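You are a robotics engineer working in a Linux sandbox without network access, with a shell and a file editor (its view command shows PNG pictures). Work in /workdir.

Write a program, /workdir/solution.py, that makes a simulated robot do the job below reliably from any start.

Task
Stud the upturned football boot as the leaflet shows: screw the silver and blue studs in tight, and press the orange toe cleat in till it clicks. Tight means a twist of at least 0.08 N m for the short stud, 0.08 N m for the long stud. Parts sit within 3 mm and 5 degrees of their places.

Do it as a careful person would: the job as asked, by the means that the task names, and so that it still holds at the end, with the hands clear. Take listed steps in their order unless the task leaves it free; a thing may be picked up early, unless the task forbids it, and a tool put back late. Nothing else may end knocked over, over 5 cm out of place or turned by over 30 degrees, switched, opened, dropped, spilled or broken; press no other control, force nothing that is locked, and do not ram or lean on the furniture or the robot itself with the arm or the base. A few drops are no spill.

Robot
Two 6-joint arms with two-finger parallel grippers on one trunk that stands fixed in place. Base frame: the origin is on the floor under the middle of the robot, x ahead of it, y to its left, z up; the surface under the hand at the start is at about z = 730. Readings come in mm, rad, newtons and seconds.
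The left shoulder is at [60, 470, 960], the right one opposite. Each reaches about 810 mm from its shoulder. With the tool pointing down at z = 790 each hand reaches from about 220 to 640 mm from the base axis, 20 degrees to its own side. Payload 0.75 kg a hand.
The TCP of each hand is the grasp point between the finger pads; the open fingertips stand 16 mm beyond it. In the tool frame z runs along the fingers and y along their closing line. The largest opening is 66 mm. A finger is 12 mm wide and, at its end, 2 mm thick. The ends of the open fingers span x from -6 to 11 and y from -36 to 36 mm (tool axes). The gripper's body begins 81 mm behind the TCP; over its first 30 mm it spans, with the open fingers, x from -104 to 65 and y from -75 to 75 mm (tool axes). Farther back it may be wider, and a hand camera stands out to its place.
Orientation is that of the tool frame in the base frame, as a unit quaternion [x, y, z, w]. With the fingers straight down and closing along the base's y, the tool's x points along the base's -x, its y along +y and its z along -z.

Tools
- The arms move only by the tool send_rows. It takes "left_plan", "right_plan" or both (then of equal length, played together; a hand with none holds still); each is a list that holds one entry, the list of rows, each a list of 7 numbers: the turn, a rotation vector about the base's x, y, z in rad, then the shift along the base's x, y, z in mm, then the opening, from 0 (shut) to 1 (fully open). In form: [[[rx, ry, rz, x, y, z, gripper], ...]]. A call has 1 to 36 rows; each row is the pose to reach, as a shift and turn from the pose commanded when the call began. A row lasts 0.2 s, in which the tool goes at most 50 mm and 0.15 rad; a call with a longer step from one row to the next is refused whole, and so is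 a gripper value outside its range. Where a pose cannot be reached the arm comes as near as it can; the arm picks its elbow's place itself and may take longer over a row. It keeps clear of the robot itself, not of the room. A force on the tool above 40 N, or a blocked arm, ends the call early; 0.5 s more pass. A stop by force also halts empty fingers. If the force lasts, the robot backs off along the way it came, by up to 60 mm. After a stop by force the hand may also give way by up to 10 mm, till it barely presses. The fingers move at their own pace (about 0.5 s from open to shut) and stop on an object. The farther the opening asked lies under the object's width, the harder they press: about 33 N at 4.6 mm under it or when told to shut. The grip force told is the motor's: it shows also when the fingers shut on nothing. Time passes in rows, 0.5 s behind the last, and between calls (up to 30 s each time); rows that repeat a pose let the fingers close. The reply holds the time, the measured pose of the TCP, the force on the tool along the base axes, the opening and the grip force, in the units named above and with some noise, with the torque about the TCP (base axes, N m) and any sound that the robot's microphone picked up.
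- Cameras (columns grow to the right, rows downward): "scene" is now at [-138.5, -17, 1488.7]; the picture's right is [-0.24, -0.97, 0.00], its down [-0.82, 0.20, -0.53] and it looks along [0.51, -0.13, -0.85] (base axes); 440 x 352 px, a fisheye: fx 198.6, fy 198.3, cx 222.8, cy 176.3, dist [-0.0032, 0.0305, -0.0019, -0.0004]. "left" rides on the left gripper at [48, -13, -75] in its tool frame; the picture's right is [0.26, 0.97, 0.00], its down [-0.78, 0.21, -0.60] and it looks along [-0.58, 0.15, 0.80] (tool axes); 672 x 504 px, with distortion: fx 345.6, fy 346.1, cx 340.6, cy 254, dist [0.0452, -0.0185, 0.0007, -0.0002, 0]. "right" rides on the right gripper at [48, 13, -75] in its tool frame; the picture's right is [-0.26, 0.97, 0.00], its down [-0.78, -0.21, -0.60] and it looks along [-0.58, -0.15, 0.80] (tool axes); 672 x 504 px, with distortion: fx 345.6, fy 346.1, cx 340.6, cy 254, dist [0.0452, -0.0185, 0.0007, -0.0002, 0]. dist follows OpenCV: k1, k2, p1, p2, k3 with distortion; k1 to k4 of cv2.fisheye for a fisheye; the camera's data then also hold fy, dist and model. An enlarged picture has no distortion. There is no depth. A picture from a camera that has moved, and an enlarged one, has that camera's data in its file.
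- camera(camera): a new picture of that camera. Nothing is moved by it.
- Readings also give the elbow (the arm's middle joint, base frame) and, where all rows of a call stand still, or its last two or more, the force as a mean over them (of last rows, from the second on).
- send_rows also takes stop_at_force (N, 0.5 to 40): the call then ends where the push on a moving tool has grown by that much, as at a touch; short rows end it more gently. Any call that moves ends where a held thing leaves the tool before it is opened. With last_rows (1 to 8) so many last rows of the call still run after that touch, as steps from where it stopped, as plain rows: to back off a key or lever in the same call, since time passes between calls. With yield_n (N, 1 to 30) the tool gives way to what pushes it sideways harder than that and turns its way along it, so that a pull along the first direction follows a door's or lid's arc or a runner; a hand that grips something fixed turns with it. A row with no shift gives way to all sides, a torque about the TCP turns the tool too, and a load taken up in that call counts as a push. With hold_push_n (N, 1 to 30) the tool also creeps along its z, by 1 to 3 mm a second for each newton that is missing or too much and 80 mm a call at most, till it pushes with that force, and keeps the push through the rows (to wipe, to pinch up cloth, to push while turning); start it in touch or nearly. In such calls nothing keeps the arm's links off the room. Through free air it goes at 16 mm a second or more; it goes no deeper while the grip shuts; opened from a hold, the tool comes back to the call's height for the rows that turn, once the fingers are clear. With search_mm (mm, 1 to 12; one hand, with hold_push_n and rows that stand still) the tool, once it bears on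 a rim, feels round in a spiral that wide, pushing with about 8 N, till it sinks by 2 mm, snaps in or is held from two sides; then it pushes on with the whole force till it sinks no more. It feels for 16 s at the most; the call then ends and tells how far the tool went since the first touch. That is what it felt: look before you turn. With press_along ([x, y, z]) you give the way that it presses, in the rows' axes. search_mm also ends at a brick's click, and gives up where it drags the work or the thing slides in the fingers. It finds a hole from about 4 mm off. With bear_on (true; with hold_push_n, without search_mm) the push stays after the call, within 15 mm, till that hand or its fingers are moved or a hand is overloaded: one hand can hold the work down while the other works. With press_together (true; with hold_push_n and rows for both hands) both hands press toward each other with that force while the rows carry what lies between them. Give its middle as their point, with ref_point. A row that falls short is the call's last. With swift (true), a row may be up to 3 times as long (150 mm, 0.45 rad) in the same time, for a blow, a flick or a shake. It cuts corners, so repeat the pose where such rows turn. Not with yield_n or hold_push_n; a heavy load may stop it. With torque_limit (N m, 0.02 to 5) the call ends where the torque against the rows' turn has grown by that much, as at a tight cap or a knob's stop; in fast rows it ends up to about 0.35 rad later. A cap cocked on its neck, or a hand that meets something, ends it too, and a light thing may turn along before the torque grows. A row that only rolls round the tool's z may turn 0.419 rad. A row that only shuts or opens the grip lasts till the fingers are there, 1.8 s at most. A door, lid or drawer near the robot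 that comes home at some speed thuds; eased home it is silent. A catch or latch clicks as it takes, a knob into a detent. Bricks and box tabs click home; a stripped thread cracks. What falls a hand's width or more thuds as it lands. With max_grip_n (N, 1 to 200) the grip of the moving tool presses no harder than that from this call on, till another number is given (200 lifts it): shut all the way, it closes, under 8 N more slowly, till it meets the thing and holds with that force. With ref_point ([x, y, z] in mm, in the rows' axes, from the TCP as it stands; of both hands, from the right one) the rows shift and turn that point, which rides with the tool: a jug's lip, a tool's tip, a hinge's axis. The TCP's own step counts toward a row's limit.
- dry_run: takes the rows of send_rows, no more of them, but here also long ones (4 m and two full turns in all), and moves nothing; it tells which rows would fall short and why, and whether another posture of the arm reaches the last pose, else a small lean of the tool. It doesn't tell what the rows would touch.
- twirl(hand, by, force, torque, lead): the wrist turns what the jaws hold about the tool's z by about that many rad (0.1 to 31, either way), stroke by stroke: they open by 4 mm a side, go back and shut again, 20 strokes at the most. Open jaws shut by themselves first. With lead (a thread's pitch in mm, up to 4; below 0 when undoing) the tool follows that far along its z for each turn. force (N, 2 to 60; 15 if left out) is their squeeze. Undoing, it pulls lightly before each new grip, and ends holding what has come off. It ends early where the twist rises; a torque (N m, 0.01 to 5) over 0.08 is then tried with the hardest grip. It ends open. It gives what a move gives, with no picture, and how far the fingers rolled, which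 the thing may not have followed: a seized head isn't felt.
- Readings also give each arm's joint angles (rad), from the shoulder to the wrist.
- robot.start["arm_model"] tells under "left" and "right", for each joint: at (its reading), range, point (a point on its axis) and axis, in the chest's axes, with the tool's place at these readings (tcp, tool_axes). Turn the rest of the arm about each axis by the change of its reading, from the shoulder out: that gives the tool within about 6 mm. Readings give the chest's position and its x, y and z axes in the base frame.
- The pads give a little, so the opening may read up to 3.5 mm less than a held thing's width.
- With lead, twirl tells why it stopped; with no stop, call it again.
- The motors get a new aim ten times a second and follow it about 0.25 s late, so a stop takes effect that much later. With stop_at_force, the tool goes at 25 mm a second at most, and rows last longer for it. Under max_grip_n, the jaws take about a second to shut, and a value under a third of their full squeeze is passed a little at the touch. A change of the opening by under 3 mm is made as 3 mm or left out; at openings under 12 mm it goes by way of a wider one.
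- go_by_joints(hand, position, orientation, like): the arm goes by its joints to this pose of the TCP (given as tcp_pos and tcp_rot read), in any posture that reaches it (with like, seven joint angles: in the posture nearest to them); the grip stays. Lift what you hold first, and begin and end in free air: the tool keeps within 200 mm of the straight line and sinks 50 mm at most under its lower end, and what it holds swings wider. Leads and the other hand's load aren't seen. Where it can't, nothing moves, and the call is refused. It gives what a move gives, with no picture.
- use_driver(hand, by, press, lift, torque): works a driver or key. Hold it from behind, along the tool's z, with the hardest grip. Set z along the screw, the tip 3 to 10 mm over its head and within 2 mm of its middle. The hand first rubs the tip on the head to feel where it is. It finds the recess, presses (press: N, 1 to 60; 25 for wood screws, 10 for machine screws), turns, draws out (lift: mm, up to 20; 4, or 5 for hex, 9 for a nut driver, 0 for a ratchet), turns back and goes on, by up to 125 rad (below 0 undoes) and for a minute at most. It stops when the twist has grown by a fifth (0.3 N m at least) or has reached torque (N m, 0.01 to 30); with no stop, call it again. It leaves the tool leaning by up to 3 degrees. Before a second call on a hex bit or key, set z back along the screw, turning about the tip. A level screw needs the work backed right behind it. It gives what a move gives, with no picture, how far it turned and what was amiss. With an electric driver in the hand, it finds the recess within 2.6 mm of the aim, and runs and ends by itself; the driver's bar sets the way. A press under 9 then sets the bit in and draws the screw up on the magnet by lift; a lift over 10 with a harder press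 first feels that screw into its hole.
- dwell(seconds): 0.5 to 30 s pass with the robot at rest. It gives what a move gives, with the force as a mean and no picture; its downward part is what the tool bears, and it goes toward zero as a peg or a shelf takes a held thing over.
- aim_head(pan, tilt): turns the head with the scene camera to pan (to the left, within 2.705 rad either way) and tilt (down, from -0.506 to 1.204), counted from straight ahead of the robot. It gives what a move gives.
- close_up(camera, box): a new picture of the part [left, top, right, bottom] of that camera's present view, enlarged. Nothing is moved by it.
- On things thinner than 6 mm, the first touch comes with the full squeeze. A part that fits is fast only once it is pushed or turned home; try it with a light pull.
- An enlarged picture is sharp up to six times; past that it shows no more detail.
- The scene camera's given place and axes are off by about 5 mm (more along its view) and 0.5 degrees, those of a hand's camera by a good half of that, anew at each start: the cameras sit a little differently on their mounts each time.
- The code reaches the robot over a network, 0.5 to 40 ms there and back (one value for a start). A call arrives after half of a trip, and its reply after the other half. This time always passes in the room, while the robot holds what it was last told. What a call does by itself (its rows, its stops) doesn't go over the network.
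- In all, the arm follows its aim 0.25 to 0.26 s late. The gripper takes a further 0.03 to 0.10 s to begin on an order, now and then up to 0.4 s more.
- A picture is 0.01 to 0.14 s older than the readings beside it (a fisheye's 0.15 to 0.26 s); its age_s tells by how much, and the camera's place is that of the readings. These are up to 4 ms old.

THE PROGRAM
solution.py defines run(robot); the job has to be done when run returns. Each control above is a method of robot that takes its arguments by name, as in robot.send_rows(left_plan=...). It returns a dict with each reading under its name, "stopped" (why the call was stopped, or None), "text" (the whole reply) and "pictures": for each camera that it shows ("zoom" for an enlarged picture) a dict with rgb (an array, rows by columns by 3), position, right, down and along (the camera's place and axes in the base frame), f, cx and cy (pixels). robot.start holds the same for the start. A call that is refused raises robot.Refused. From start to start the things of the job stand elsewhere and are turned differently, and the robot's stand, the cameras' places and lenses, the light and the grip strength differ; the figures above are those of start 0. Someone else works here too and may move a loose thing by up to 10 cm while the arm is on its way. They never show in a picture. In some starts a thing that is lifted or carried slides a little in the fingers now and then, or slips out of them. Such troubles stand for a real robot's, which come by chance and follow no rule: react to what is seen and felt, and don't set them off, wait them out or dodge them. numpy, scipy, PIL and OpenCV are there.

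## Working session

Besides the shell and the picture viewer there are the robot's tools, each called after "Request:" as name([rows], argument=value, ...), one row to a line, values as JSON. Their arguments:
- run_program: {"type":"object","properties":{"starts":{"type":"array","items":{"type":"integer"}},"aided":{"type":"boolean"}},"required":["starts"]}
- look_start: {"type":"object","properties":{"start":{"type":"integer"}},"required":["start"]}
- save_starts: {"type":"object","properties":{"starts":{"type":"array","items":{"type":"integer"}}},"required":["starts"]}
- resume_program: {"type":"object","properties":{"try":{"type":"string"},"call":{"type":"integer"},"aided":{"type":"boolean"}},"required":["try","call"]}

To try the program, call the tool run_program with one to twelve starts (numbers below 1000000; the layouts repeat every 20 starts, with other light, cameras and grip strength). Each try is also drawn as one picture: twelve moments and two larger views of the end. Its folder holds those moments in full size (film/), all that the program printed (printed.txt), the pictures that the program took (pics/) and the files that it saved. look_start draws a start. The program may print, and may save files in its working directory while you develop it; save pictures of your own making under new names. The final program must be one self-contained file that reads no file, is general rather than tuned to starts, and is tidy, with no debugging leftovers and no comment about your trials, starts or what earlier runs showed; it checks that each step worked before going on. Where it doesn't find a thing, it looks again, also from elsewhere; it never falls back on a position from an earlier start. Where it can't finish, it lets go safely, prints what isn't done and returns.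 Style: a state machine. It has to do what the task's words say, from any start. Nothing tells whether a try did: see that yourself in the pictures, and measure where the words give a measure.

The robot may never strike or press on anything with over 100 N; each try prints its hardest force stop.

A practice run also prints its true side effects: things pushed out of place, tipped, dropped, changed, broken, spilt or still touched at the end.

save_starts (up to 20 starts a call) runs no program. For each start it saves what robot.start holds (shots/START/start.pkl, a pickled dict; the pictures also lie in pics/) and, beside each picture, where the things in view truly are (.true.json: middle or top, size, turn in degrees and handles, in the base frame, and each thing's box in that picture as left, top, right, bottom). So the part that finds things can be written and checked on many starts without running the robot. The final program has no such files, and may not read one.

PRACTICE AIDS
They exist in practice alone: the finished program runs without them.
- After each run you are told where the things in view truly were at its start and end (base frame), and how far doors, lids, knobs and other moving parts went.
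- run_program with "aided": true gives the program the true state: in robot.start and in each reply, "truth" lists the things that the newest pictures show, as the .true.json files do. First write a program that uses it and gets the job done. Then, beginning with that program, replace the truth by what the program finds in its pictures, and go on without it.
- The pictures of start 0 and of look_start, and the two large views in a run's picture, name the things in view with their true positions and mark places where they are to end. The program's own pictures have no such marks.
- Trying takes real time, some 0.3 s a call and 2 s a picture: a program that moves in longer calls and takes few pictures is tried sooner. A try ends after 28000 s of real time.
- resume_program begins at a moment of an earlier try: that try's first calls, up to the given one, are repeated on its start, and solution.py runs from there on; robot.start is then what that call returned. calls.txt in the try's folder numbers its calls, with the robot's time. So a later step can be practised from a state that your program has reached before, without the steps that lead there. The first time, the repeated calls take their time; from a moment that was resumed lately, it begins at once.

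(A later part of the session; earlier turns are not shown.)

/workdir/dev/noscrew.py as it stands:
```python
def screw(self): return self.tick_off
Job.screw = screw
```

```bash
cd /workdir; ls; ls src dev; wc -l src/*.py dev/hooks.py dev/noscrew.py; cat dev/mk; cat src/a_head.py
```

```text
__pycache__
dev
pics
runs
shots
solution.py
src
start0
dev:
arm1.py
ba.py
cal.json
cal0.py
e1.py
e2.py
e3.py
e4.py
e5.py
e6.py
e7.py
e8.py
e9.py
exp0.py
f1.py
hooks.py
lib0.py
mk
mont.py
noscrew.py
off.py
t1.py
t10.py
t11.py
t12.py
t13.py
t14.py
t15.py
t16.py
t2.py
t3.py
t4.py
t5.py
t6.py
t7.py
t8.py
t9.py
tri.py
vis0.py
vis1.py

src:
a_head.py
b_vision.py
c_arm.py
d_job.py
   84 src/a_head.py
  324 src/b_vision.py
  261 src/c_arm.py
  420 src/d_job.py
   69 dev/hooks.py
    2 dev/noscrew.py
 1160 total
#!/bin/bash
cd /workdir; cat src/*.py > solution.py; if [ -n "$1" ]; then cat dev/hooks.py dev/$1.py >> solution.py; fi; python -m py_compile solution.py
"""Stud the upturned football boot: silver studs, blue studs, then the orange toe cleat.

The sockets lie beyond the reach of a hand that points straight down, so every part is gripped
with a leaning hand, and a stud is screwed in by swinging that hand round the stud's axis, one
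flat of the hexagon at a time. Each arm first calibrates its joints and its camera on the boot's
sockets. Lengths are in mm; azimuths, tilts and yaws are in degrees.
"""
import math

import cv2
import numpy as np
from scipy.ndimage import map_coordinates
from scipy.spatial.transform import Rotation

UP = np.array([0.0, 0.0, 1.0])

# The sole's sockets (along it from heel to toe, across it) and the part that each one takes.
SOLE = np.array([[171, 29], [171, -31], [119, 29], [119, -27], [0, 21], [0, -21], [212, -4]], float)
TAKES = ["short"] * 4 + ["long"] * 2 + ["cleat"]
NAMES = {"short": "silver stud", "long": "blue stud", "cleat": "toe cleat"}

# Round shapes as (radius, height) from the part's shoulder, or from the top of a socket's boss.
PROFILE = {
    "short": [(7.8, 8.0), (6.3, 11.0), (4.0, 13.0)],
    "long": [(7.8, 8.0), (6.2, 17.0), (4.0, 19.0)],
    "cleat": [(8.0, 0.0), (8.0, 8.0), (5.0, 12.0)],
    "boss": [(11.1, -6.0), (9.5, 0.0)],
}
STUDS = ("short", "long")
FLATS, HEX_RADIUS, HEX_HEIGHT, MOUTH_RADIUS = 16.0, 9.238, 8.0, 4.5

TABLE = 730.0
BENCH = np.array([[200, -520], [820, 520]])  # the part of the table that is searched

TIP = np.array([8.5, 0.0, 15.8])  # the fingertips' lower corner in the tool frame
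JOINTS = [0, 1, 3, 4, 5, 6]  # the readings that belong to real joints
FULL_OPENING = 66.0


class Trouble(Exception):
    """A step did not work."""


# ---------------------------------------------------------------- geometry

def rot(vector):
    return cv2.Rodrigues(np.array(vector, float))[0]


def rotvec(R):
    return Rotation.from_matrix(R).as_rotvec()


def spin(degrees):
    return rot(UP * math.radians(degrees))


def unit(v):
    return v / np.maximum(np.linalg.norm(v, axis=-1, keepdims=True), 1e-9)


def ring(n):
    a = np.arange(n) * 2 * np.pi / n
    return np.c_[np.cos(a), np.sin(a), np.zeros(n)]


def bearing(v):
    return math.degrees(math.atan2(v[1], v[0]))


def wrap(angle, period):
    return (angle + period / 2) % period - period / 2


def leaning(azimuth, tilt):
    """Tool orientation with the fingers leaning toward the azimuth and the camera beneath them."""
    return spin(azimuth) @ rot([0, math.pi - math.radians(tilt), 0])


def slant(R):
    """Angle between a frame's z and the vertical."""
    return math.degrees(math.acos(min(1.0, R[2, 2])))
```

```bash
cd /workdir; cat src/b_vision.py
```

```text
# ---------------------------------------------------------------- vision

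class View:
    """A picture and the camera that took it."""

    def __init__(self, picture, place=None):
        self.rgb = picture["rgb"]
        self.size = np.array(self.rgb.shape[1::-1])
        axes = np.column_stack([picture["right"], picture["down"], picture["along"]])
        self.eye, self.R = place or (np.array(picture["position"], float), Rotation.from_matrix(axes).as_matrix())
        self.f = np.array([picture["f"], picture.get("fy", picture["f"])])
        self.centre = np.array([picture["cx"], picture["cy"]])
        self.dist = picture["dist"] if picture.get("model") == "radial" else None
        self.smooth = blur(self.rgb.astype(np.float32), 0.8)

    def distort(self, x):
        if self.dist is None:
            return x
        k1, k2, p1, p2, k3 = self.dist
        a, b, r2 = x[..., 0], x[..., 1], np.minimum((x * x).sum(-1), 2.5)
        k = 1 + r2 * (k1 + r2 * (k2 + r2 * k3))
        return np.stack([a * k + 2 * p1 * a * b + p2 * (r2 + 2 * a * a),
                         b * k + p1 * (r2 + 2 * b * b) + 2 * p2 * a * b], -1)

    def project(self, points):
        local = (points - self.eye) @ self.R
        return self.distort(local[..., :2] / np.maximum(local[..., 2:], 1e-3)) * self.f + self.centre

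    def ray(self, pixels):
        """Directions through the pixels, scaled to a depth of one."""
        x = seen = (np.asarray(pixels, float) - self.centre) / self.f
        for _ in range(4):
            x = x + seen - self.distort(x)
        return np.concatenate([x, np.ones_like(x[..., :1])], -1) @ self.R.T

    def on_level(self, pixels, z):
        rays = self.ray(pixels)
        return self.eye + rays * (z - self.eye[2]) / np.minimum(rays[..., 2:], -1e-3)

    def depth(self, points):
        return (points - self.eye) @ self.R[:, 2]

    def scale(self, point):
        """Pixels per mm at the point."""
        return self.f[0] / max(self.depth(point), 1.0)

    def inside(self, pixels, margin=2):
        return ((pixels > margin) & (pixels < self.size - 1 - margin)).all(-1)

    def plan(self, z):
        """The log colours of the bench as if seen from above at level z, a pixel to 2 mm."""
        x, y = np.meshgrid(*(np.arange(low, high, 2.0) for low, high in BENCH.T), indexing="ij")
        points = np.dstack([x, y, np.full_like(x, z)])
        pixels = self.project(points).astype(np.float32)
        seen = self.inside(pixels) & (self.depth(points) > 0.6 * np.linalg.norm(points - self.eye, axis=2))
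        colours = cv2.remap(self.smooth, pixels, None, cv2.INTER_LINEAR, borderMode=cv2.BORDER_REPLICATE)
        return points, np.log(colours + 12), seen

    def normals(self, points, tangents):
        pixels = self.project(points)
        t = unit(self.project(points + 0.05 * tangents) - pixels)
        return pixels, np.c_[-t[:, 1], t[:, 0]]

    def find_edges(self, pixels, normals, reach, polarity=None):
        """The strongest edge along each normal: its pixel, its contrast and whether there is one."""
        steps = np.arange(-reach - 1, reach + 1.01, 0.5)
        at = pixels[:, None] + steps[:, None] * normals[:, None]
        colours = np.stack([map_coordinates(self.smooth[..., k], [at[..., 1], at[..., 0]], order=1, mode="nearest")
                            for k in range(3)], -1)
        change, steps = colours[:, 2:] - colours[:, :-2], steps[1:-1]
        contrast = np.linalg.norm(change, axis=2)
        if polarity is not None:
            contrast *= np.where(polarity[:, None] * change.sum(2) < 0, 0.15, 1)
        j = np.clip((contrast * (1 - 0.4 * (steps / (reach + 1)) ** 2)).argmax(1), 1, len(steps) - 2)
        a, b, c = (contrast[np.arange(len(j)), j + k] for k in (-1, 0, 1))
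        offset = steps[j] + 0.25 * (a - c) / np.minimum(a - 2 * b + c, -1e-6)
        found = (b >= a) & (b >= c) & (b > 4) & self.inside(pixels, reach + 2)
        return pixels + offset[:, None] * normals, b, found


def blur(image, sigma):
    return cv2.GaussianBlur(image, (0, 0), sigma)


def summits(score, least, count):
    """Indices of the highest local peaks, best first."""
    rows, columns = np.nonzero((score == cv2.dilate(score, np.ones((9, 9)))) & (score > least))
    order = np.argsort(-score[rows, columns])[:count]
    return rows[order], columns[order]


def find_sockets(view):
    """The tops of the seven bosses, from their pattern of dark spots on the white sole, or None."""
    level = TABLE + 120
    points, colours, seen = view.plan(level)
    blue = np.exp(colours[..., 2])
    darkness = (cv2.morphologyEx(blur(blue, 1), cv2.MORPH_CLOSE, np.ones((17, 17))) - blur(blue, 2)) * seen
    at = summits(darkness, 20, 120)
    spots, strength, model = points[at][:, :2] @ [1, 1j], darkness[at], SOLE @ [1, 1j]
    best, best_score = None, 0
    for heel in spots:
        for stretch in (spots - heel) / (model[0] - model[5]):
            if abs(abs(stretch) - 1) > 0.15:
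                continue
            miss = np.abs(heel + stretch * (model - model[5])[:, None] - spots)
            score = (strength[miss.argmin(1)] * np.maximum(1 - (miss.min(1) / 8) ** 2, 0)).sum()
            if miss.min(1).max() < 7 and score > best_score:
                best, best_score = spots[miss.argmin(1)], score
    if best is None:
        return None
    (stretch, origin), *_ = np.linalg.lstsq(np.c_[model, np.ones(len(model))], best, rcond=None)
    flat = origin + stretch * model
    return view.eye + (np.c_[flat.real, flat.imag, np.full(len(flat), level)] - view.eye) / abs(stretch)


def find_blobs(view, kind):
    """Places that stand out from the wood all round them by the part's colour, best first."""
    points, colours, seen = view.plan(TABLE + 25)
    blueness = colours[..., 2] - colours[..., 0]
    tint = blur(-blueness if kind == "cleat" else blueness, 1.8)
    around = np.sort([np.roll(tint, shift, (0, 1)) for shift in np.round(10 * ring(12)[:, :2]).astype(int)], 0)
    contrast = (tint - around[-3]) * seen
    at = summits(contrast, 0.5 if kind == "long" else 0.12, 12)
    lit = np.exp(blur(colours.max(2), 6))[at] > 60
    return points[at][lit & ((contrast[at] < 0.8) | (kind != "short"))]


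def boss_edges(top, eye):
    """Points and tangents of a boss's rims, and where they must run from dark to light."""
    (base_radius, base_z), (top_radius, _) = PROFILE["boss"]
    out = ring(40)
    along = np.cross(UP, out)
    upper, lower = top + top_radius * out, top + base_radius * out + base_z * UP
    facing = ((out + UP * (top_radius - base_radius) / base_z) * unit(eye - upper)).sum(1)
    near = facing > 0.12
    polarity = np.r_[facing <= -0.05, np.ones(near.sum())]
    return np.vstack([upper, lower[near]]), np.vstack([along, along[near]]), polarity


def boss_peaks(view, top, radius):
    """Pixels within the radius of the expected one that look like a boss, with score and size."""
    points, tangents, polarity = boss_edges(top, view.eye)
    pixels, normals = view.normals(points, tangents)
    expected, size = view.project(top), np.ptp(pixels[:, 0])
    k = min(1.0, 22 / size)
    grey = cv2.resize(view.smooth[..., 2], None, fx=k, fy=k, interpolation=cv2.INTER_AREA)
    grey = blur(np.log(grey + 25), 0.8)
    slope = np.array([cv2.Sobel(grey, cv2.CV_32F, 1, 0), cv2.Sobel(grey, cv2.CV_32F, 0, 1)])
    slope /= np.hypot(*slope) + 0.25
    weight = np.where(polarity > 0, 1, 0.3)
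    x, y = np.clip(np.round((pixels - expected) * k).astype(int) + 20, 0, 40).T
    score = 0
    for image, normal in zip(slope, normals.T):
        kernel = np.zeros((41, 41), np.float32)
        np.add.at(kernel, (y, x), normal * weight / weight.sum())
        score = score + cv2.filter2D(image, -1, kernel, borderType=cv2.BORDER_CONSTANT)
    y, x = np.nonzero((score == cv2.dilate(score, np.ones((7, 7)))) & (score > 0.3))
    peaks = [(p, s, size) for p, s in zip((np.c_[x, y] + 0.5) / k - 0.5, score[y, x])
             if np.linalg.norm(p - expected) < radius]
    return sorted(peaks, key=lambda peak: -peak[1])[:10]


def match_sockets(view, sockets, spread):
    """The pixel of each socket that can be told, found as one pattern."""
    expected = view.project(sockets)
    peaks = []
    for k, top in enumerate(sockets):
        if view.depth(top) > 40 and view.inside(expected[k], -40):
            radius = 2.6 * view.f[0] * math.hypot(spread[1], spread[0] / view.depth(top))
            peaks += [(k, complex(*p), score, size) for p, score, size in boss_peaks(view, top, radius)]
    z = expected @ [1, 1j]
    best, best_score = {}, 0
    for i, (k1, p1, _, _) in enumerate(peaks):
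        for k2, p2, _, _ in peaks[i + 1:]:
            stretch = (p2 - p1) / (z[k2] - z[k1]) if k1 != k2 else 0
            if abs(stretch - 1) > 0.25:
                continue
            match = {}
            for k, p, score, size in peaks:
                room = 0.3 * size + 0.05 * min(abs(z[k] - z[k1]), abs(z[k] - z[k2]))
                miss = abs(p - p1 - stretch * (z[k] - z[k1])) / room
                value = (score - 0.2) * (1 - 0.5 * miss * miss)
                if miss < 1 and value > match.get(k, (0,))[0]:
                    match[k] = (value, p)
            total = sum(value for value, _ in match.values()) - abs(stretch - 1)
            if total > best_score:
                best, best_score = match, total
    return {k: (p.real, p.imag) for k, (_, p) in best.items()}


def align(view, pose, prior, spread, points, pixels, normals, sigma, rounds=3):
    """Robust steps that lay a body's points on the lines through the pixels; also the misses."""
    (p, R), weight = pose, 1 / np.array(spread, float) ** 2
    for _ in range(rounds):
        arms = points @ R.T
        seen = view.project(p + arms)
        miss = ((seen - pixels) * normals).sum(1) / sigma
        nudges = [*np.eye(3), *(np.cross(axis, arms) / 100 for axis in np.eye(3))]
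        J = np.column_stack([((view.project(p + arms + 0.01 * d) - seen) * normals).sum(1) / sigma for d in nudges])
        J *= np.repeat([100, 10000], 3)
        trust = 0.3 / (1 + miss * miss) ** 2
        step = -np.linalg.solve((J.T * trust) @ J + np.diag(weight),
                                J.T @ (trust * miss) + weight * np.r_[p - prior[0], rotvec(R @ prior[1].T)])
        p, R = p + step[:3], rot(step[3:]) @ R
    return (p, R), miss


def fit_boot(view, sockets, spread):
    """Where the sockets' middle lies in this view and how the sole is turned from the expected."""
    match = match_sockets(view, sockets, spread)
    if len(match) < 4:
        return None
    middle = sockets.mean(0)
    pose = prior = (middle, np.eye(3))
    spread = [spread[0] + spread[1] * view.depth(middle)] * 3 + [spread[1]] * 3
    points, pixels = np.repeat(sockets[list(match)] - middle, 2, 0), np.repeat(list(match.values()), 2, 0)
    for sigma in (60, 20, 6):
        pose, _ = align(view, pose, prior, np.multiply(spread, 10), points, pixels, np.tile(np.eye(2), (len(match), 1)), sigma)
    for reach in (4, 3, 2, 1.5, 1.5):
        p, R = pose
        edges = [boss_edges(top - middle, (view.eye - p) @ R) for top in sockets]
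        owner = np.concatenate([[k] * len(e[0]) for k, e in enumerate(edges)])
        points, tangents, polarity = (np.concatenate(e) for e in zip(*edges))
        expected, normals = view.normals(p + points @ R.T, tangents @ R.T)
        pixels, _, found = view.find_edges(expected, normals, reach, polarity)
        outer = found & (polarity > 0)
        if outer.sum() < 50:
            return None
        glare = np.median(((pixels - expected) * normals).sum(1)[outer])
        pixels -= glare * normals * polarity[:, None]
        sigma = np.where(polarity[found] > 0, 0.4, 0.6) * reach
        pose, miss = align(view, pose, prior, spread, points[found], pixels[found], normals[found], sigma)
    share = np.bincount(owner[found][np.abs(miss) < 0.75], minlength=len(sockets)) / np.bincount(owner)
    return pose if (share > 0.5).sum() >= 5 else None


def part_edges(kind, eye):
    """Points and tangents of the edges of a part that the eye sees, all in the part's frame."""
    profile = np.array(PROFILE[kind])
    circles = [profile[0], profile[-1]] + [(MOUTH_RADIUS, 0.0)] * (kind == "boss")
    lines = []
    for (r0, z0), (r1, z1) in zip(profile, profile[1:]):
        cosine = (r0 + (r1 - r0) / (z1 - z0) * (eye[2] - z0)) / math.hypot(*eye[:2])
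        for side in (-1, 1) if abs(cosine) < 1 else ():
            out = spin(bearing(eye) + side * math.degrees(math.acos(cosine)))[:, 0]
            lines.append((r0 * out + z0 * UP, r1 * out + z1 * UP))
    if kind in STUDS:
        corners, rise = HEX_RADIUS * ring(6), HEX_HEIGHT * UP
        for a, b in zip(corners, np.roll(corners, 1, 0)):
            lines += [(a, b), (a + rise, b + rise), (a, a + rise)]
    points = [r * ring(int(6 * r)) + z * UP for r, z in circles]
    tangents = [np.cross(UP, ring(int(6 * r))) for r, _ in circles]
    for a, b in lines:
        n = max(2, int(np.linalg.norm(b - a) / 0.8))
        points.append(a + np.outer((np.arange(n) + 0.5) / n, b - a))
        tangents.append(np.tile(unit(b - a), (n, 1)))
    points, tangents = np.vstack(points), np.vstack(tangents)
    sight = points[:, None] + unit(eye - points)[:, None] * np.arange(0.5, 22, 0.75)[:, None]
    z, radius = sight[..., 2], np.hypot(sight[..., 0], sight[..., 1])
    solid = radius < np.interp(z, profile[:, 1], profile[:, 0], left=0, right=0) - 0.08
    if kind in STUDS:
        solid |= (z > 0) & (z < HEX_HEIGHT) & ((sight @ ring(12)[1::2].T).max(-1) < FLATS / 2 - 0.05)
    seen = ~solid.any(1)
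    return points[seen], tangents[seen]


def seen_edges(view, kind, pose, cover):
    """The part's edges that the picture can show, outside the covering polygon if there is one."""
    p, R = pose
    points, tangents = part_edges(kind, (view.eye - p) @ R)
    pixels, normals = view.normals(p + points @ R.T, tangents @ R.T)
    free = [cover is None or cv2.pointPolygonTest(cover, tuple(pixel), True) < -3 for pixel in pixels]
    return points[free], pixels[free], normals[free]


def outline(view, kind, pose):
    """The polygon that a part covers in the picture."""
    shape = [(3.2, -6.0), (HEX_RADIUS, 0.0), (HEX_RADIUS, HEX_HEIGHT), PROFILE[kind][-1]]
    points = np.vstack([r * ring(12) + z * UP for r, z in shape])
    return cv2.convexHull(view.project(pose[0] + points @ pose[1].T).astype(np.float32))


def seek_part(view, kind, p, turns, radius, cover=None):
    """Score and pose of the best match of the part's edges within the radius of p, at p's depth."""
    scale = view.scale(p)
    k = min(1.0, 2.2 / scale)
    small = cv2.resize(view.smooth, None, fx=k, fy=k, interpolation=cv2.INTER_AREA)
    small = blur(np.log(small + 25), 0.7)
    gx, gy = cv2.Sobel(small, cv2.CV_32F, 1, 0), cv2.Sobel(small, cv2.CV_32F, 0, 1)
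    field = np.array([(gx * gx - gy * gy).sum(2), (2 * gx * gy).sum(2)]) / ((gx * gx + gy * gy).sum(2) + 0.08)
    grid = (np.dstack(np.indices(small.shape[:2])[::-1]) + 0.5) / k - 0.5
    expected = view.project(p)
    near = np.linalg.norm(grid - expected, axis=2) < radius * scale
    best = (0.0, (p, turns[0]))
    for R in turns:
        _, pixels, normals = seen_edges(view, kind, (p, R), cover)
        x, y = np.clip(np.round((pixels - expected) * k).astype(int) + 50, 0, 100).T
        score = 0
        for image, value in zip(field, (normals[:, 0] ** 2 - normals[:, 1] ** 2, 2 * normals.prod(1))):
            kernel = np.zeros((101, 101), np.float32)
            np.add.at(kernel, (y, x), value / max(len(x), 1))
            score = score + cv2.filter2D(image.astype(np.float32), -1, kernel, borderType=cv2.BORDER_CONSTANT) * near
        at = np.unravel_index(score.argmax(), score.shape)
        if score[at] > best[0]:
            best = (score[at], (view.eye + view.ray(grid[at]) * view.depth(p), R))
    return best


def fit_part(view, kind, pose, spread, cover=None):
    """The share of the part's edges that fit, and its pose refined on them."""
    prior = pose
    for mm in (1.2, 0.8, 0.5, 0.3, 0.3):
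        reach = max(1.5, mm * view.scale(pose[0]))
        points, expected, normals = seen_edges(view, kind, pose, cover)
        if len(points) < 30:
            return 0.0, prior
        pixels, contrast, found = view.find_edges(expected, normals, reach)
        if found.sum() < 20:
            return 0.0, prior
        sigma = 0.25 * reach * np.sqrt(1 + 10 / contrast[found])
        pose, miss = align(view, pose, prior, spread, points[found], pixels[found], normals[found], sigma)
    return (np.abs(miss) < 1.2).sum() / len(points), pose
```

```bash
cd /workdir; cat src/c_arm.py
```

```text
# ---------------------------------------------------------------- arms

class Chain:
    """The kinematics of one arm as its motors know them."""

    def __init__(self, start, name):
        model = start["arm_model"][name]
        origin, axes = np.array(start["chest position"]), np.array(start["chest axes"])
        self.at = np.array(model["at"])[JOINTS]
        self.points = np.array(model["point"])[JOINTS] @ axes + origin
        self.axes = unit(np.array(model["axis"])[JOINTS] @ axes)
        self.tcp = np.array(model["tcp"]) @ axes + origin
        self.tool = Rotation.from_matrix((np.array(model["tool_axes"]) @ axes).T).as_matrix()
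        self.wrist = (self.points[4] - self.tcp) @ self.tool

    def forward(self, q):
        """The TCP, the tool's axes, and each joint's point and axis."""
        R, t, points, axes = np.eye(3), np.zeros(3), [], []
        for point, axis, angle in zip(self.points, self.axes, q - self.at):
            points.append(R @ point + t)
            axes.append(R @ axis)
            R = R @ rot(axis * angle)
            t = points[-1] - R @ point
        return R @ self.tcp + t, R @ self.tool, np.array(points), np.array(axes)

    def jacobian(self, q, point=np.zeros(3)):
        p, R, points, axes = self.forward(q)
        return np.vstack([np.cross(axes, p + R @ point - points).T, axes.T])

    def inverse(self, p, R):
        """Joint angles for the pose with the elbow up and the wrist unflipped, or None."""
        shoulder, elbow, wrist = self.points[[1, 2, 4]]
        a, b = np.linalg.norm(elbow - shoulder), np.linalg.norm(wrist - elbow)
        reach = p + R @ self.wrist - shoulder
        if not 100 < np.linalg.norm(reach) < a + b - 0.5:
            return None

        def first_three(d):
            c = np.linalg.norm(d)
            lift = math.asin(d[2] / c) + math.acos((a * a + c * c - b * b) / (2 * a * c))
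            bend = math.acos((a * a + b * b - c * c) / (2 * a * b))
            return np.array([math.atan2(d[1], d[0]) * self.axes[0, 2], -lift, -bend])

        q = np.r_[self.at[:3] + first_three(reach) - first_three(wrist - shoulder), 0, 0, 0]
        _, straight, _, axes = self.forward(q)
        basis = np.column_stack([axes[3], axes[4], np.cross(axes[3], axes[4])])
        q[3:] = Rotation.from_matrix(basis.T @ R @ straight.T @ basis).as_euler("XYX")
        q[5] *= np.sign(axes[3] @ axes[5])
        weight = np.repeat([1, 200], 3)
        for _ in range(3):
            p1, R1, _, _ = self.forward(q)
            J = self.jacobian(q) * weight[:, None]
            q = q + np.linalg.solve(J.T @ J + 4 * np.eye(6), J.T @ (np.r_[p - p1, rotvec(R @ R1.T)] * weight))
        return q

    def fuse(self, reply, name):
        """Joint angles from the readings of the joints, the TCP and the elbow together."""
        q = np.array(reply[name + "_joint angles"])[JOINTS]
        p, R, points, axes = self.forward(q)
        turn = rotvec(Rotation.from_quat(reply[name + "_tcp_rot"]).as_matrix() @ R.T)
        elbow = np.cross(axes, points[2] - points).T * [1, 1, 0, 0, 0, 0]
        noise = np.repeat([0.12, 0.0012, 0.1, 0.001, 0.001], 3)
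        A = np.vstack([self.jacobian(q), elbow, np.eye(6)]) / noise[:, None]
        b = np.r_[reply[name + "_tcp_pos"] - p, turn, reply[name + "_elbow"] - points[2], np.zeros(6)] / noise
        return q + np.linalg.lstsq(A, b, rcond=None)[0]


class Hand:
    """One arm, steered by its joints so that their sag and friction can be made up for."""

    LOWEST = np.array([-2.5, -1.0, 0.4, -2.8, 0.15, -2.9])
    HIGHEST = np.array([2.5, 1.19, 2.5, 2.8, 2.0, 2.9])
    # How far joint zeros, camera place, camera turn and the arm's base may be off.
    UNKNOWN = np.repeat([0.05, 0.05, 3.0, 0.006, 15.0], 3)
    # A joint's lag behind its aim when it last turned backward, and when it last turned forward.
    LAG = np.array([[2, 50, 15, 3, 4, 3], [-2, 6, 1, -3, -3, -3]]) / 1000

    def __init__(self, robot, name):
        self.robot, self.name, self.side = robot, name, 1 if name == "left" else -1
        self.chain = Chain(robot.start, name)
        self.errors, self.sightings, self.misfit = np.zeros(15), [], np.zeros(0)
        self.lag, self.push = self.LAG.copy(), np.zeros(6)
        self.read(robot.start)
        self.aim, self.opening = self.q, min(self.width, FULL_OPENING)
        self.lens = View(robot.start["pictures"][name])
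        self.mount = (self.lens.eye - self.p) @ self.R, self.R.T @ self.lens.R

    # ---- where things are

    def read(self, reply):
        self.reply, self.q = reply, self.chain.fuse(reply, self.name)
        self.p, self.R = self.pose(self.q, self.errors)
        self.width = reply[self.name + "_width"]

    def pose(self, q, errors):
        p, R, _, _ = self.chain.forward(q + errors[:6])
        return p + errors[12:], R

    def camera(self, q, errors):
        p, R = self.pose(q, errors)
        return p + R @ (self.mount[0] + errors[6:9]), R @ rot(errors[9:12]) @ self.mount[1]

    def point(self, local=TIP):
        return self.p + self.R @ local

    def toward(self, point):
        return bearing(point - self.chain.points[1])

    def solve(self, point, R, local=TIP):
        """Joint readings that put the tool's local point on the point, or None."""
        q = self.chain.inverse(point - R @ local - self.errors[12:], R)
        if q is None:
            return None
        q = q - self.errors[:6]
        return q if (q > self.LOWEST).all() and (q < self.HIGHEST).all() else None

    def joints(self, point, R, local=TIP):
        q = self.solve(point, R, local)
        if q is None:
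            raise Trouble(f"the {self.name} hand cannot reach {point.round()}")
        return q

    # ---- seeing

    def look(self, point=None, zoom=3):
        """A picture from the calibrated camera, enlarged round the point if one is given."""
        place = self.camera(self.q, self.errors)
        if point is None:
            return View(self.robot.camera(camera=self.name)["pictures"][self.name], place)
        self.lens.eye, self.lens.R = place
        half = self.lens.size / (2 * zoom)
        middle = np.clip(self.lens.project(point), half, self.lens.size - half)
        box = [int(x) for x in (*(middle - half), *(middle + half))]
        return View(self.robot.close_up(camera=self.name, box=box)["pictures"]["zoom"], place)

    def sight_boot(self, sockets):
        """Adds a picture of the boot to the calibration, if the boot is found in it."""
        view = self.look()
        pose = fit_boot(view, sockets, (20, 0.07) if len(self.sightings) < 3 else (6, 0.03))
        if pose is None:
            return
        self.sightings.append((self.q, (pose[0] - view.eye) @ view.R, view.R.T @ pose[1]))

        def misses(errors):
            out = []
            for q, p, R in self.sightings:
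                eye, axes = self.camera(q, errors)
                out += [(eye + axes @ p - sockets.mean(0)) / 0.3, rotvec(axes @ R) / 0.0015]
            return np.concatenate(out)

        for softness in (1e4, 1e4, 30, 9, 9):
            miss = misses(self.errors)
            J = np.column_stack([(misses(self.errors + 1e-3 * d) - miss) / 1e-3 for d in np.diag(self.UNKNOWN)])
            trust = 1 / (1 + miss * miss / softness)
            step = np.linalg.solve((J.T * trust) @ J + np.eye(15), J.T @ (trust * miss) + self.errors / self.UNKNOWN)
            self.errors = self.errors - step * self.UNKNOWN
        self.misfit = np.abs(misses(self.errors)).reshape(-1, 6).max(1)
        self.read(self.reply)

    # ---- moving

    def drag(self, q):
        """The middle and the half width of each joint's lag; the shoulder's grows with the reach."""
        _, _, points, _ = self.chain.forward(q)
        load = np.ones(6)
        load[1] = math.hypot(*(points[4] - points[1])[:2]) / 520
        return load * self.lag.mean(0), load * (self.lag[0] - self.lag[1]) / 2

    def neutral(self, q):
        """The aim at which the arm neither rises nor sinks from q."""
        return q - self.drag(q)[0]

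    def plan(self, path, q, aim):
        """Aims that take the joints along the path, from q where they rest under the given aim."""
        middle, band = self.drag(q)
        self.push, aims = np.clip((aim - q + middle) / band, -1, 1), []
        for goal in path:
            self.push = np.clip(self.push + (goal - q) / [0.0004, 0.0006, 0.003, 0.002, 0.0015, 0.004], -1, 1)
            q = goal
            middle, band = self.drag(q)
            aims.append(q - middle + band * self.push)
        return aims

    def learn(self, goal, rate=1.0):
        """Corrects the lags by where the last planned move ended."""
        miss = np.clip(self.q - goal, -0.012, 0.012) * [0.3, 0.7, 0.2, 0.1, 0.15, 0.1] * rate
        self.lag += np.array([self.push == -1, self.push == 1]) * miss
        room = np.array([[1.5, 18, 6, 2, 2, 2], [1.5, 12, 6, 2, 2, 2]]) / 1000
        self.lag = np.clip(self.lag, self.LAG - room, self.LAG + room)

    def send(self, steps, **options):
        """Runs (aim, opening) steps as rows."""
        rows, last = [], self.aim
        for aim, opening in steps:
            (p0, R0), (p1, R1) = self.chain.forward(last)[:2], self.chain.forward(aim)[:2]
            n = max(1, math.ceil(max(np.linalg.norm(p1 - p0) / 46, np.linalg.norm(rotvec(R1 @ R0.T)) / 0.145)))
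            rows += [(last + (aim - last) * i / n, opening) for i in range(1, n + 1)]
            last = aim
        for first in range(0, len(rows), 36):
            p0, R0 = self.chain.forward(self.aim)[:2]
            plan = []
            for aim, opening in rows[first:first + 36]:
                p, R = self.chain.forward(aim)[:2]
                plan.append([*rotvec(R @ R0.T).tolist(), *(p - p0).tolist(), opening / FULL_OPENING])
            self.read(self.robot.send_rows(**{self.name + "_plan": [plan]}, **options))
            self.aim, self.opening = aim, opening
            if self.reply["stopped"]:
                self.aim = self.q
                raise Trouble(self.reply["stopped"])

    def follow(self, path, opening=None, rate=1.0):
        opening = self.opening if opening is None else opening
        self.send([(aim, opening) for aim in self.plan(path, self.q, self.aim)])
        self.learn(path[-1], rate)

    def jump(self, point, R):
        """Goes by the robot's own joint move, which also makes its commanded pose known."""
        aim = self.neutral(self.joints(point, R))
        p, R = self.chain.forward(aim)[:2]
        turn = Rotation.from_matrix(R).as_quat().tolist()
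        like = np.insert(aim, 2, 0).tolist()
        self.read(self.robot.go_by_joints(hand=self.name, position=p.tolist(), orientation=turn, like=like))
        self.aim = aim

    def travel(self, point, R, local=TIP, opening=None):
        """Goes straight in joint space, which keeps the wrist from flipping."""
        goal = self.joints(point, R, local)
        n = max(1, math.ceil(max(np.abs(goal - self.q) / [0.06, 0.06, 0.09, 0.2, 0.12, 0.2])))
        self.follow([self.q + (goal - self.q) * i / n for i in range(1, n + 1)], opening, 0.3)

    def move(self, point, R, local=TIP, opening=None, step=25.0):
        """Takes the tool's local point along a straight line."""
        start, turn = self.point(local), rotvec(R @ self.R.T)
        n = max(1, math.ceil(max(np.linalg.norm(point - start) / step, np.linalg.norm(turn) / 0.12)))
        shares = np.arange(1, n + 1) / n
        self.follow([self.joints(start + (point - start) * s, rot(turn * s) @ self.R, local) for s in shares], opening, 0.5)

    def settle(self, point, R, local=TIP, across=1.2, height=1.2):
        """Trims the pose, mainly with the joints that move most surely, till it is near enough."""
        for _ in range(12):
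            miss, turn = point - self.point(local), rotvec(R @ self.R.T)
            if math.hypot(*miss[:2]) < across and abs(miss[2]) < height and np.linalg.norm(turn) < 0.03:
                return
            if np.linalg.norm(turn) > 0.025 or np.linalg.norm(miss) > 10:
                self.follow([self.joints(point, R, local)])
                continue
            weight = 1 / np.repeat([0.3, 0.012], 3)
            A = self.chain.jacobian(self.q + self.errors[:6], local) * weight[:, None]
            stiffness = np.diag(1 / np.array([0.05, 0.02, 0.004, 0.01, 0.02, 0.05]) ** 2)
            self.follow([self.q + np.linalg.solve(A.T @ A + stiffness, A.T @ (np.r_[miss, turn] * weight))])
        miss = point - self.point(local)
        if math.hypot(*miss[:2]) > 2 * across or abs(miss[2]) > 2 * height:
            raise Trouble(f"the {self.name} hand does not get to {point.round()}")

    def fingers(self, opening, **options):
        self.send([(self.aim, opening)], **options)

    def park(self):
        self.jump(np.array([330.0, 340.0 * self.side, 985.0]), leaning(0, 0))
```

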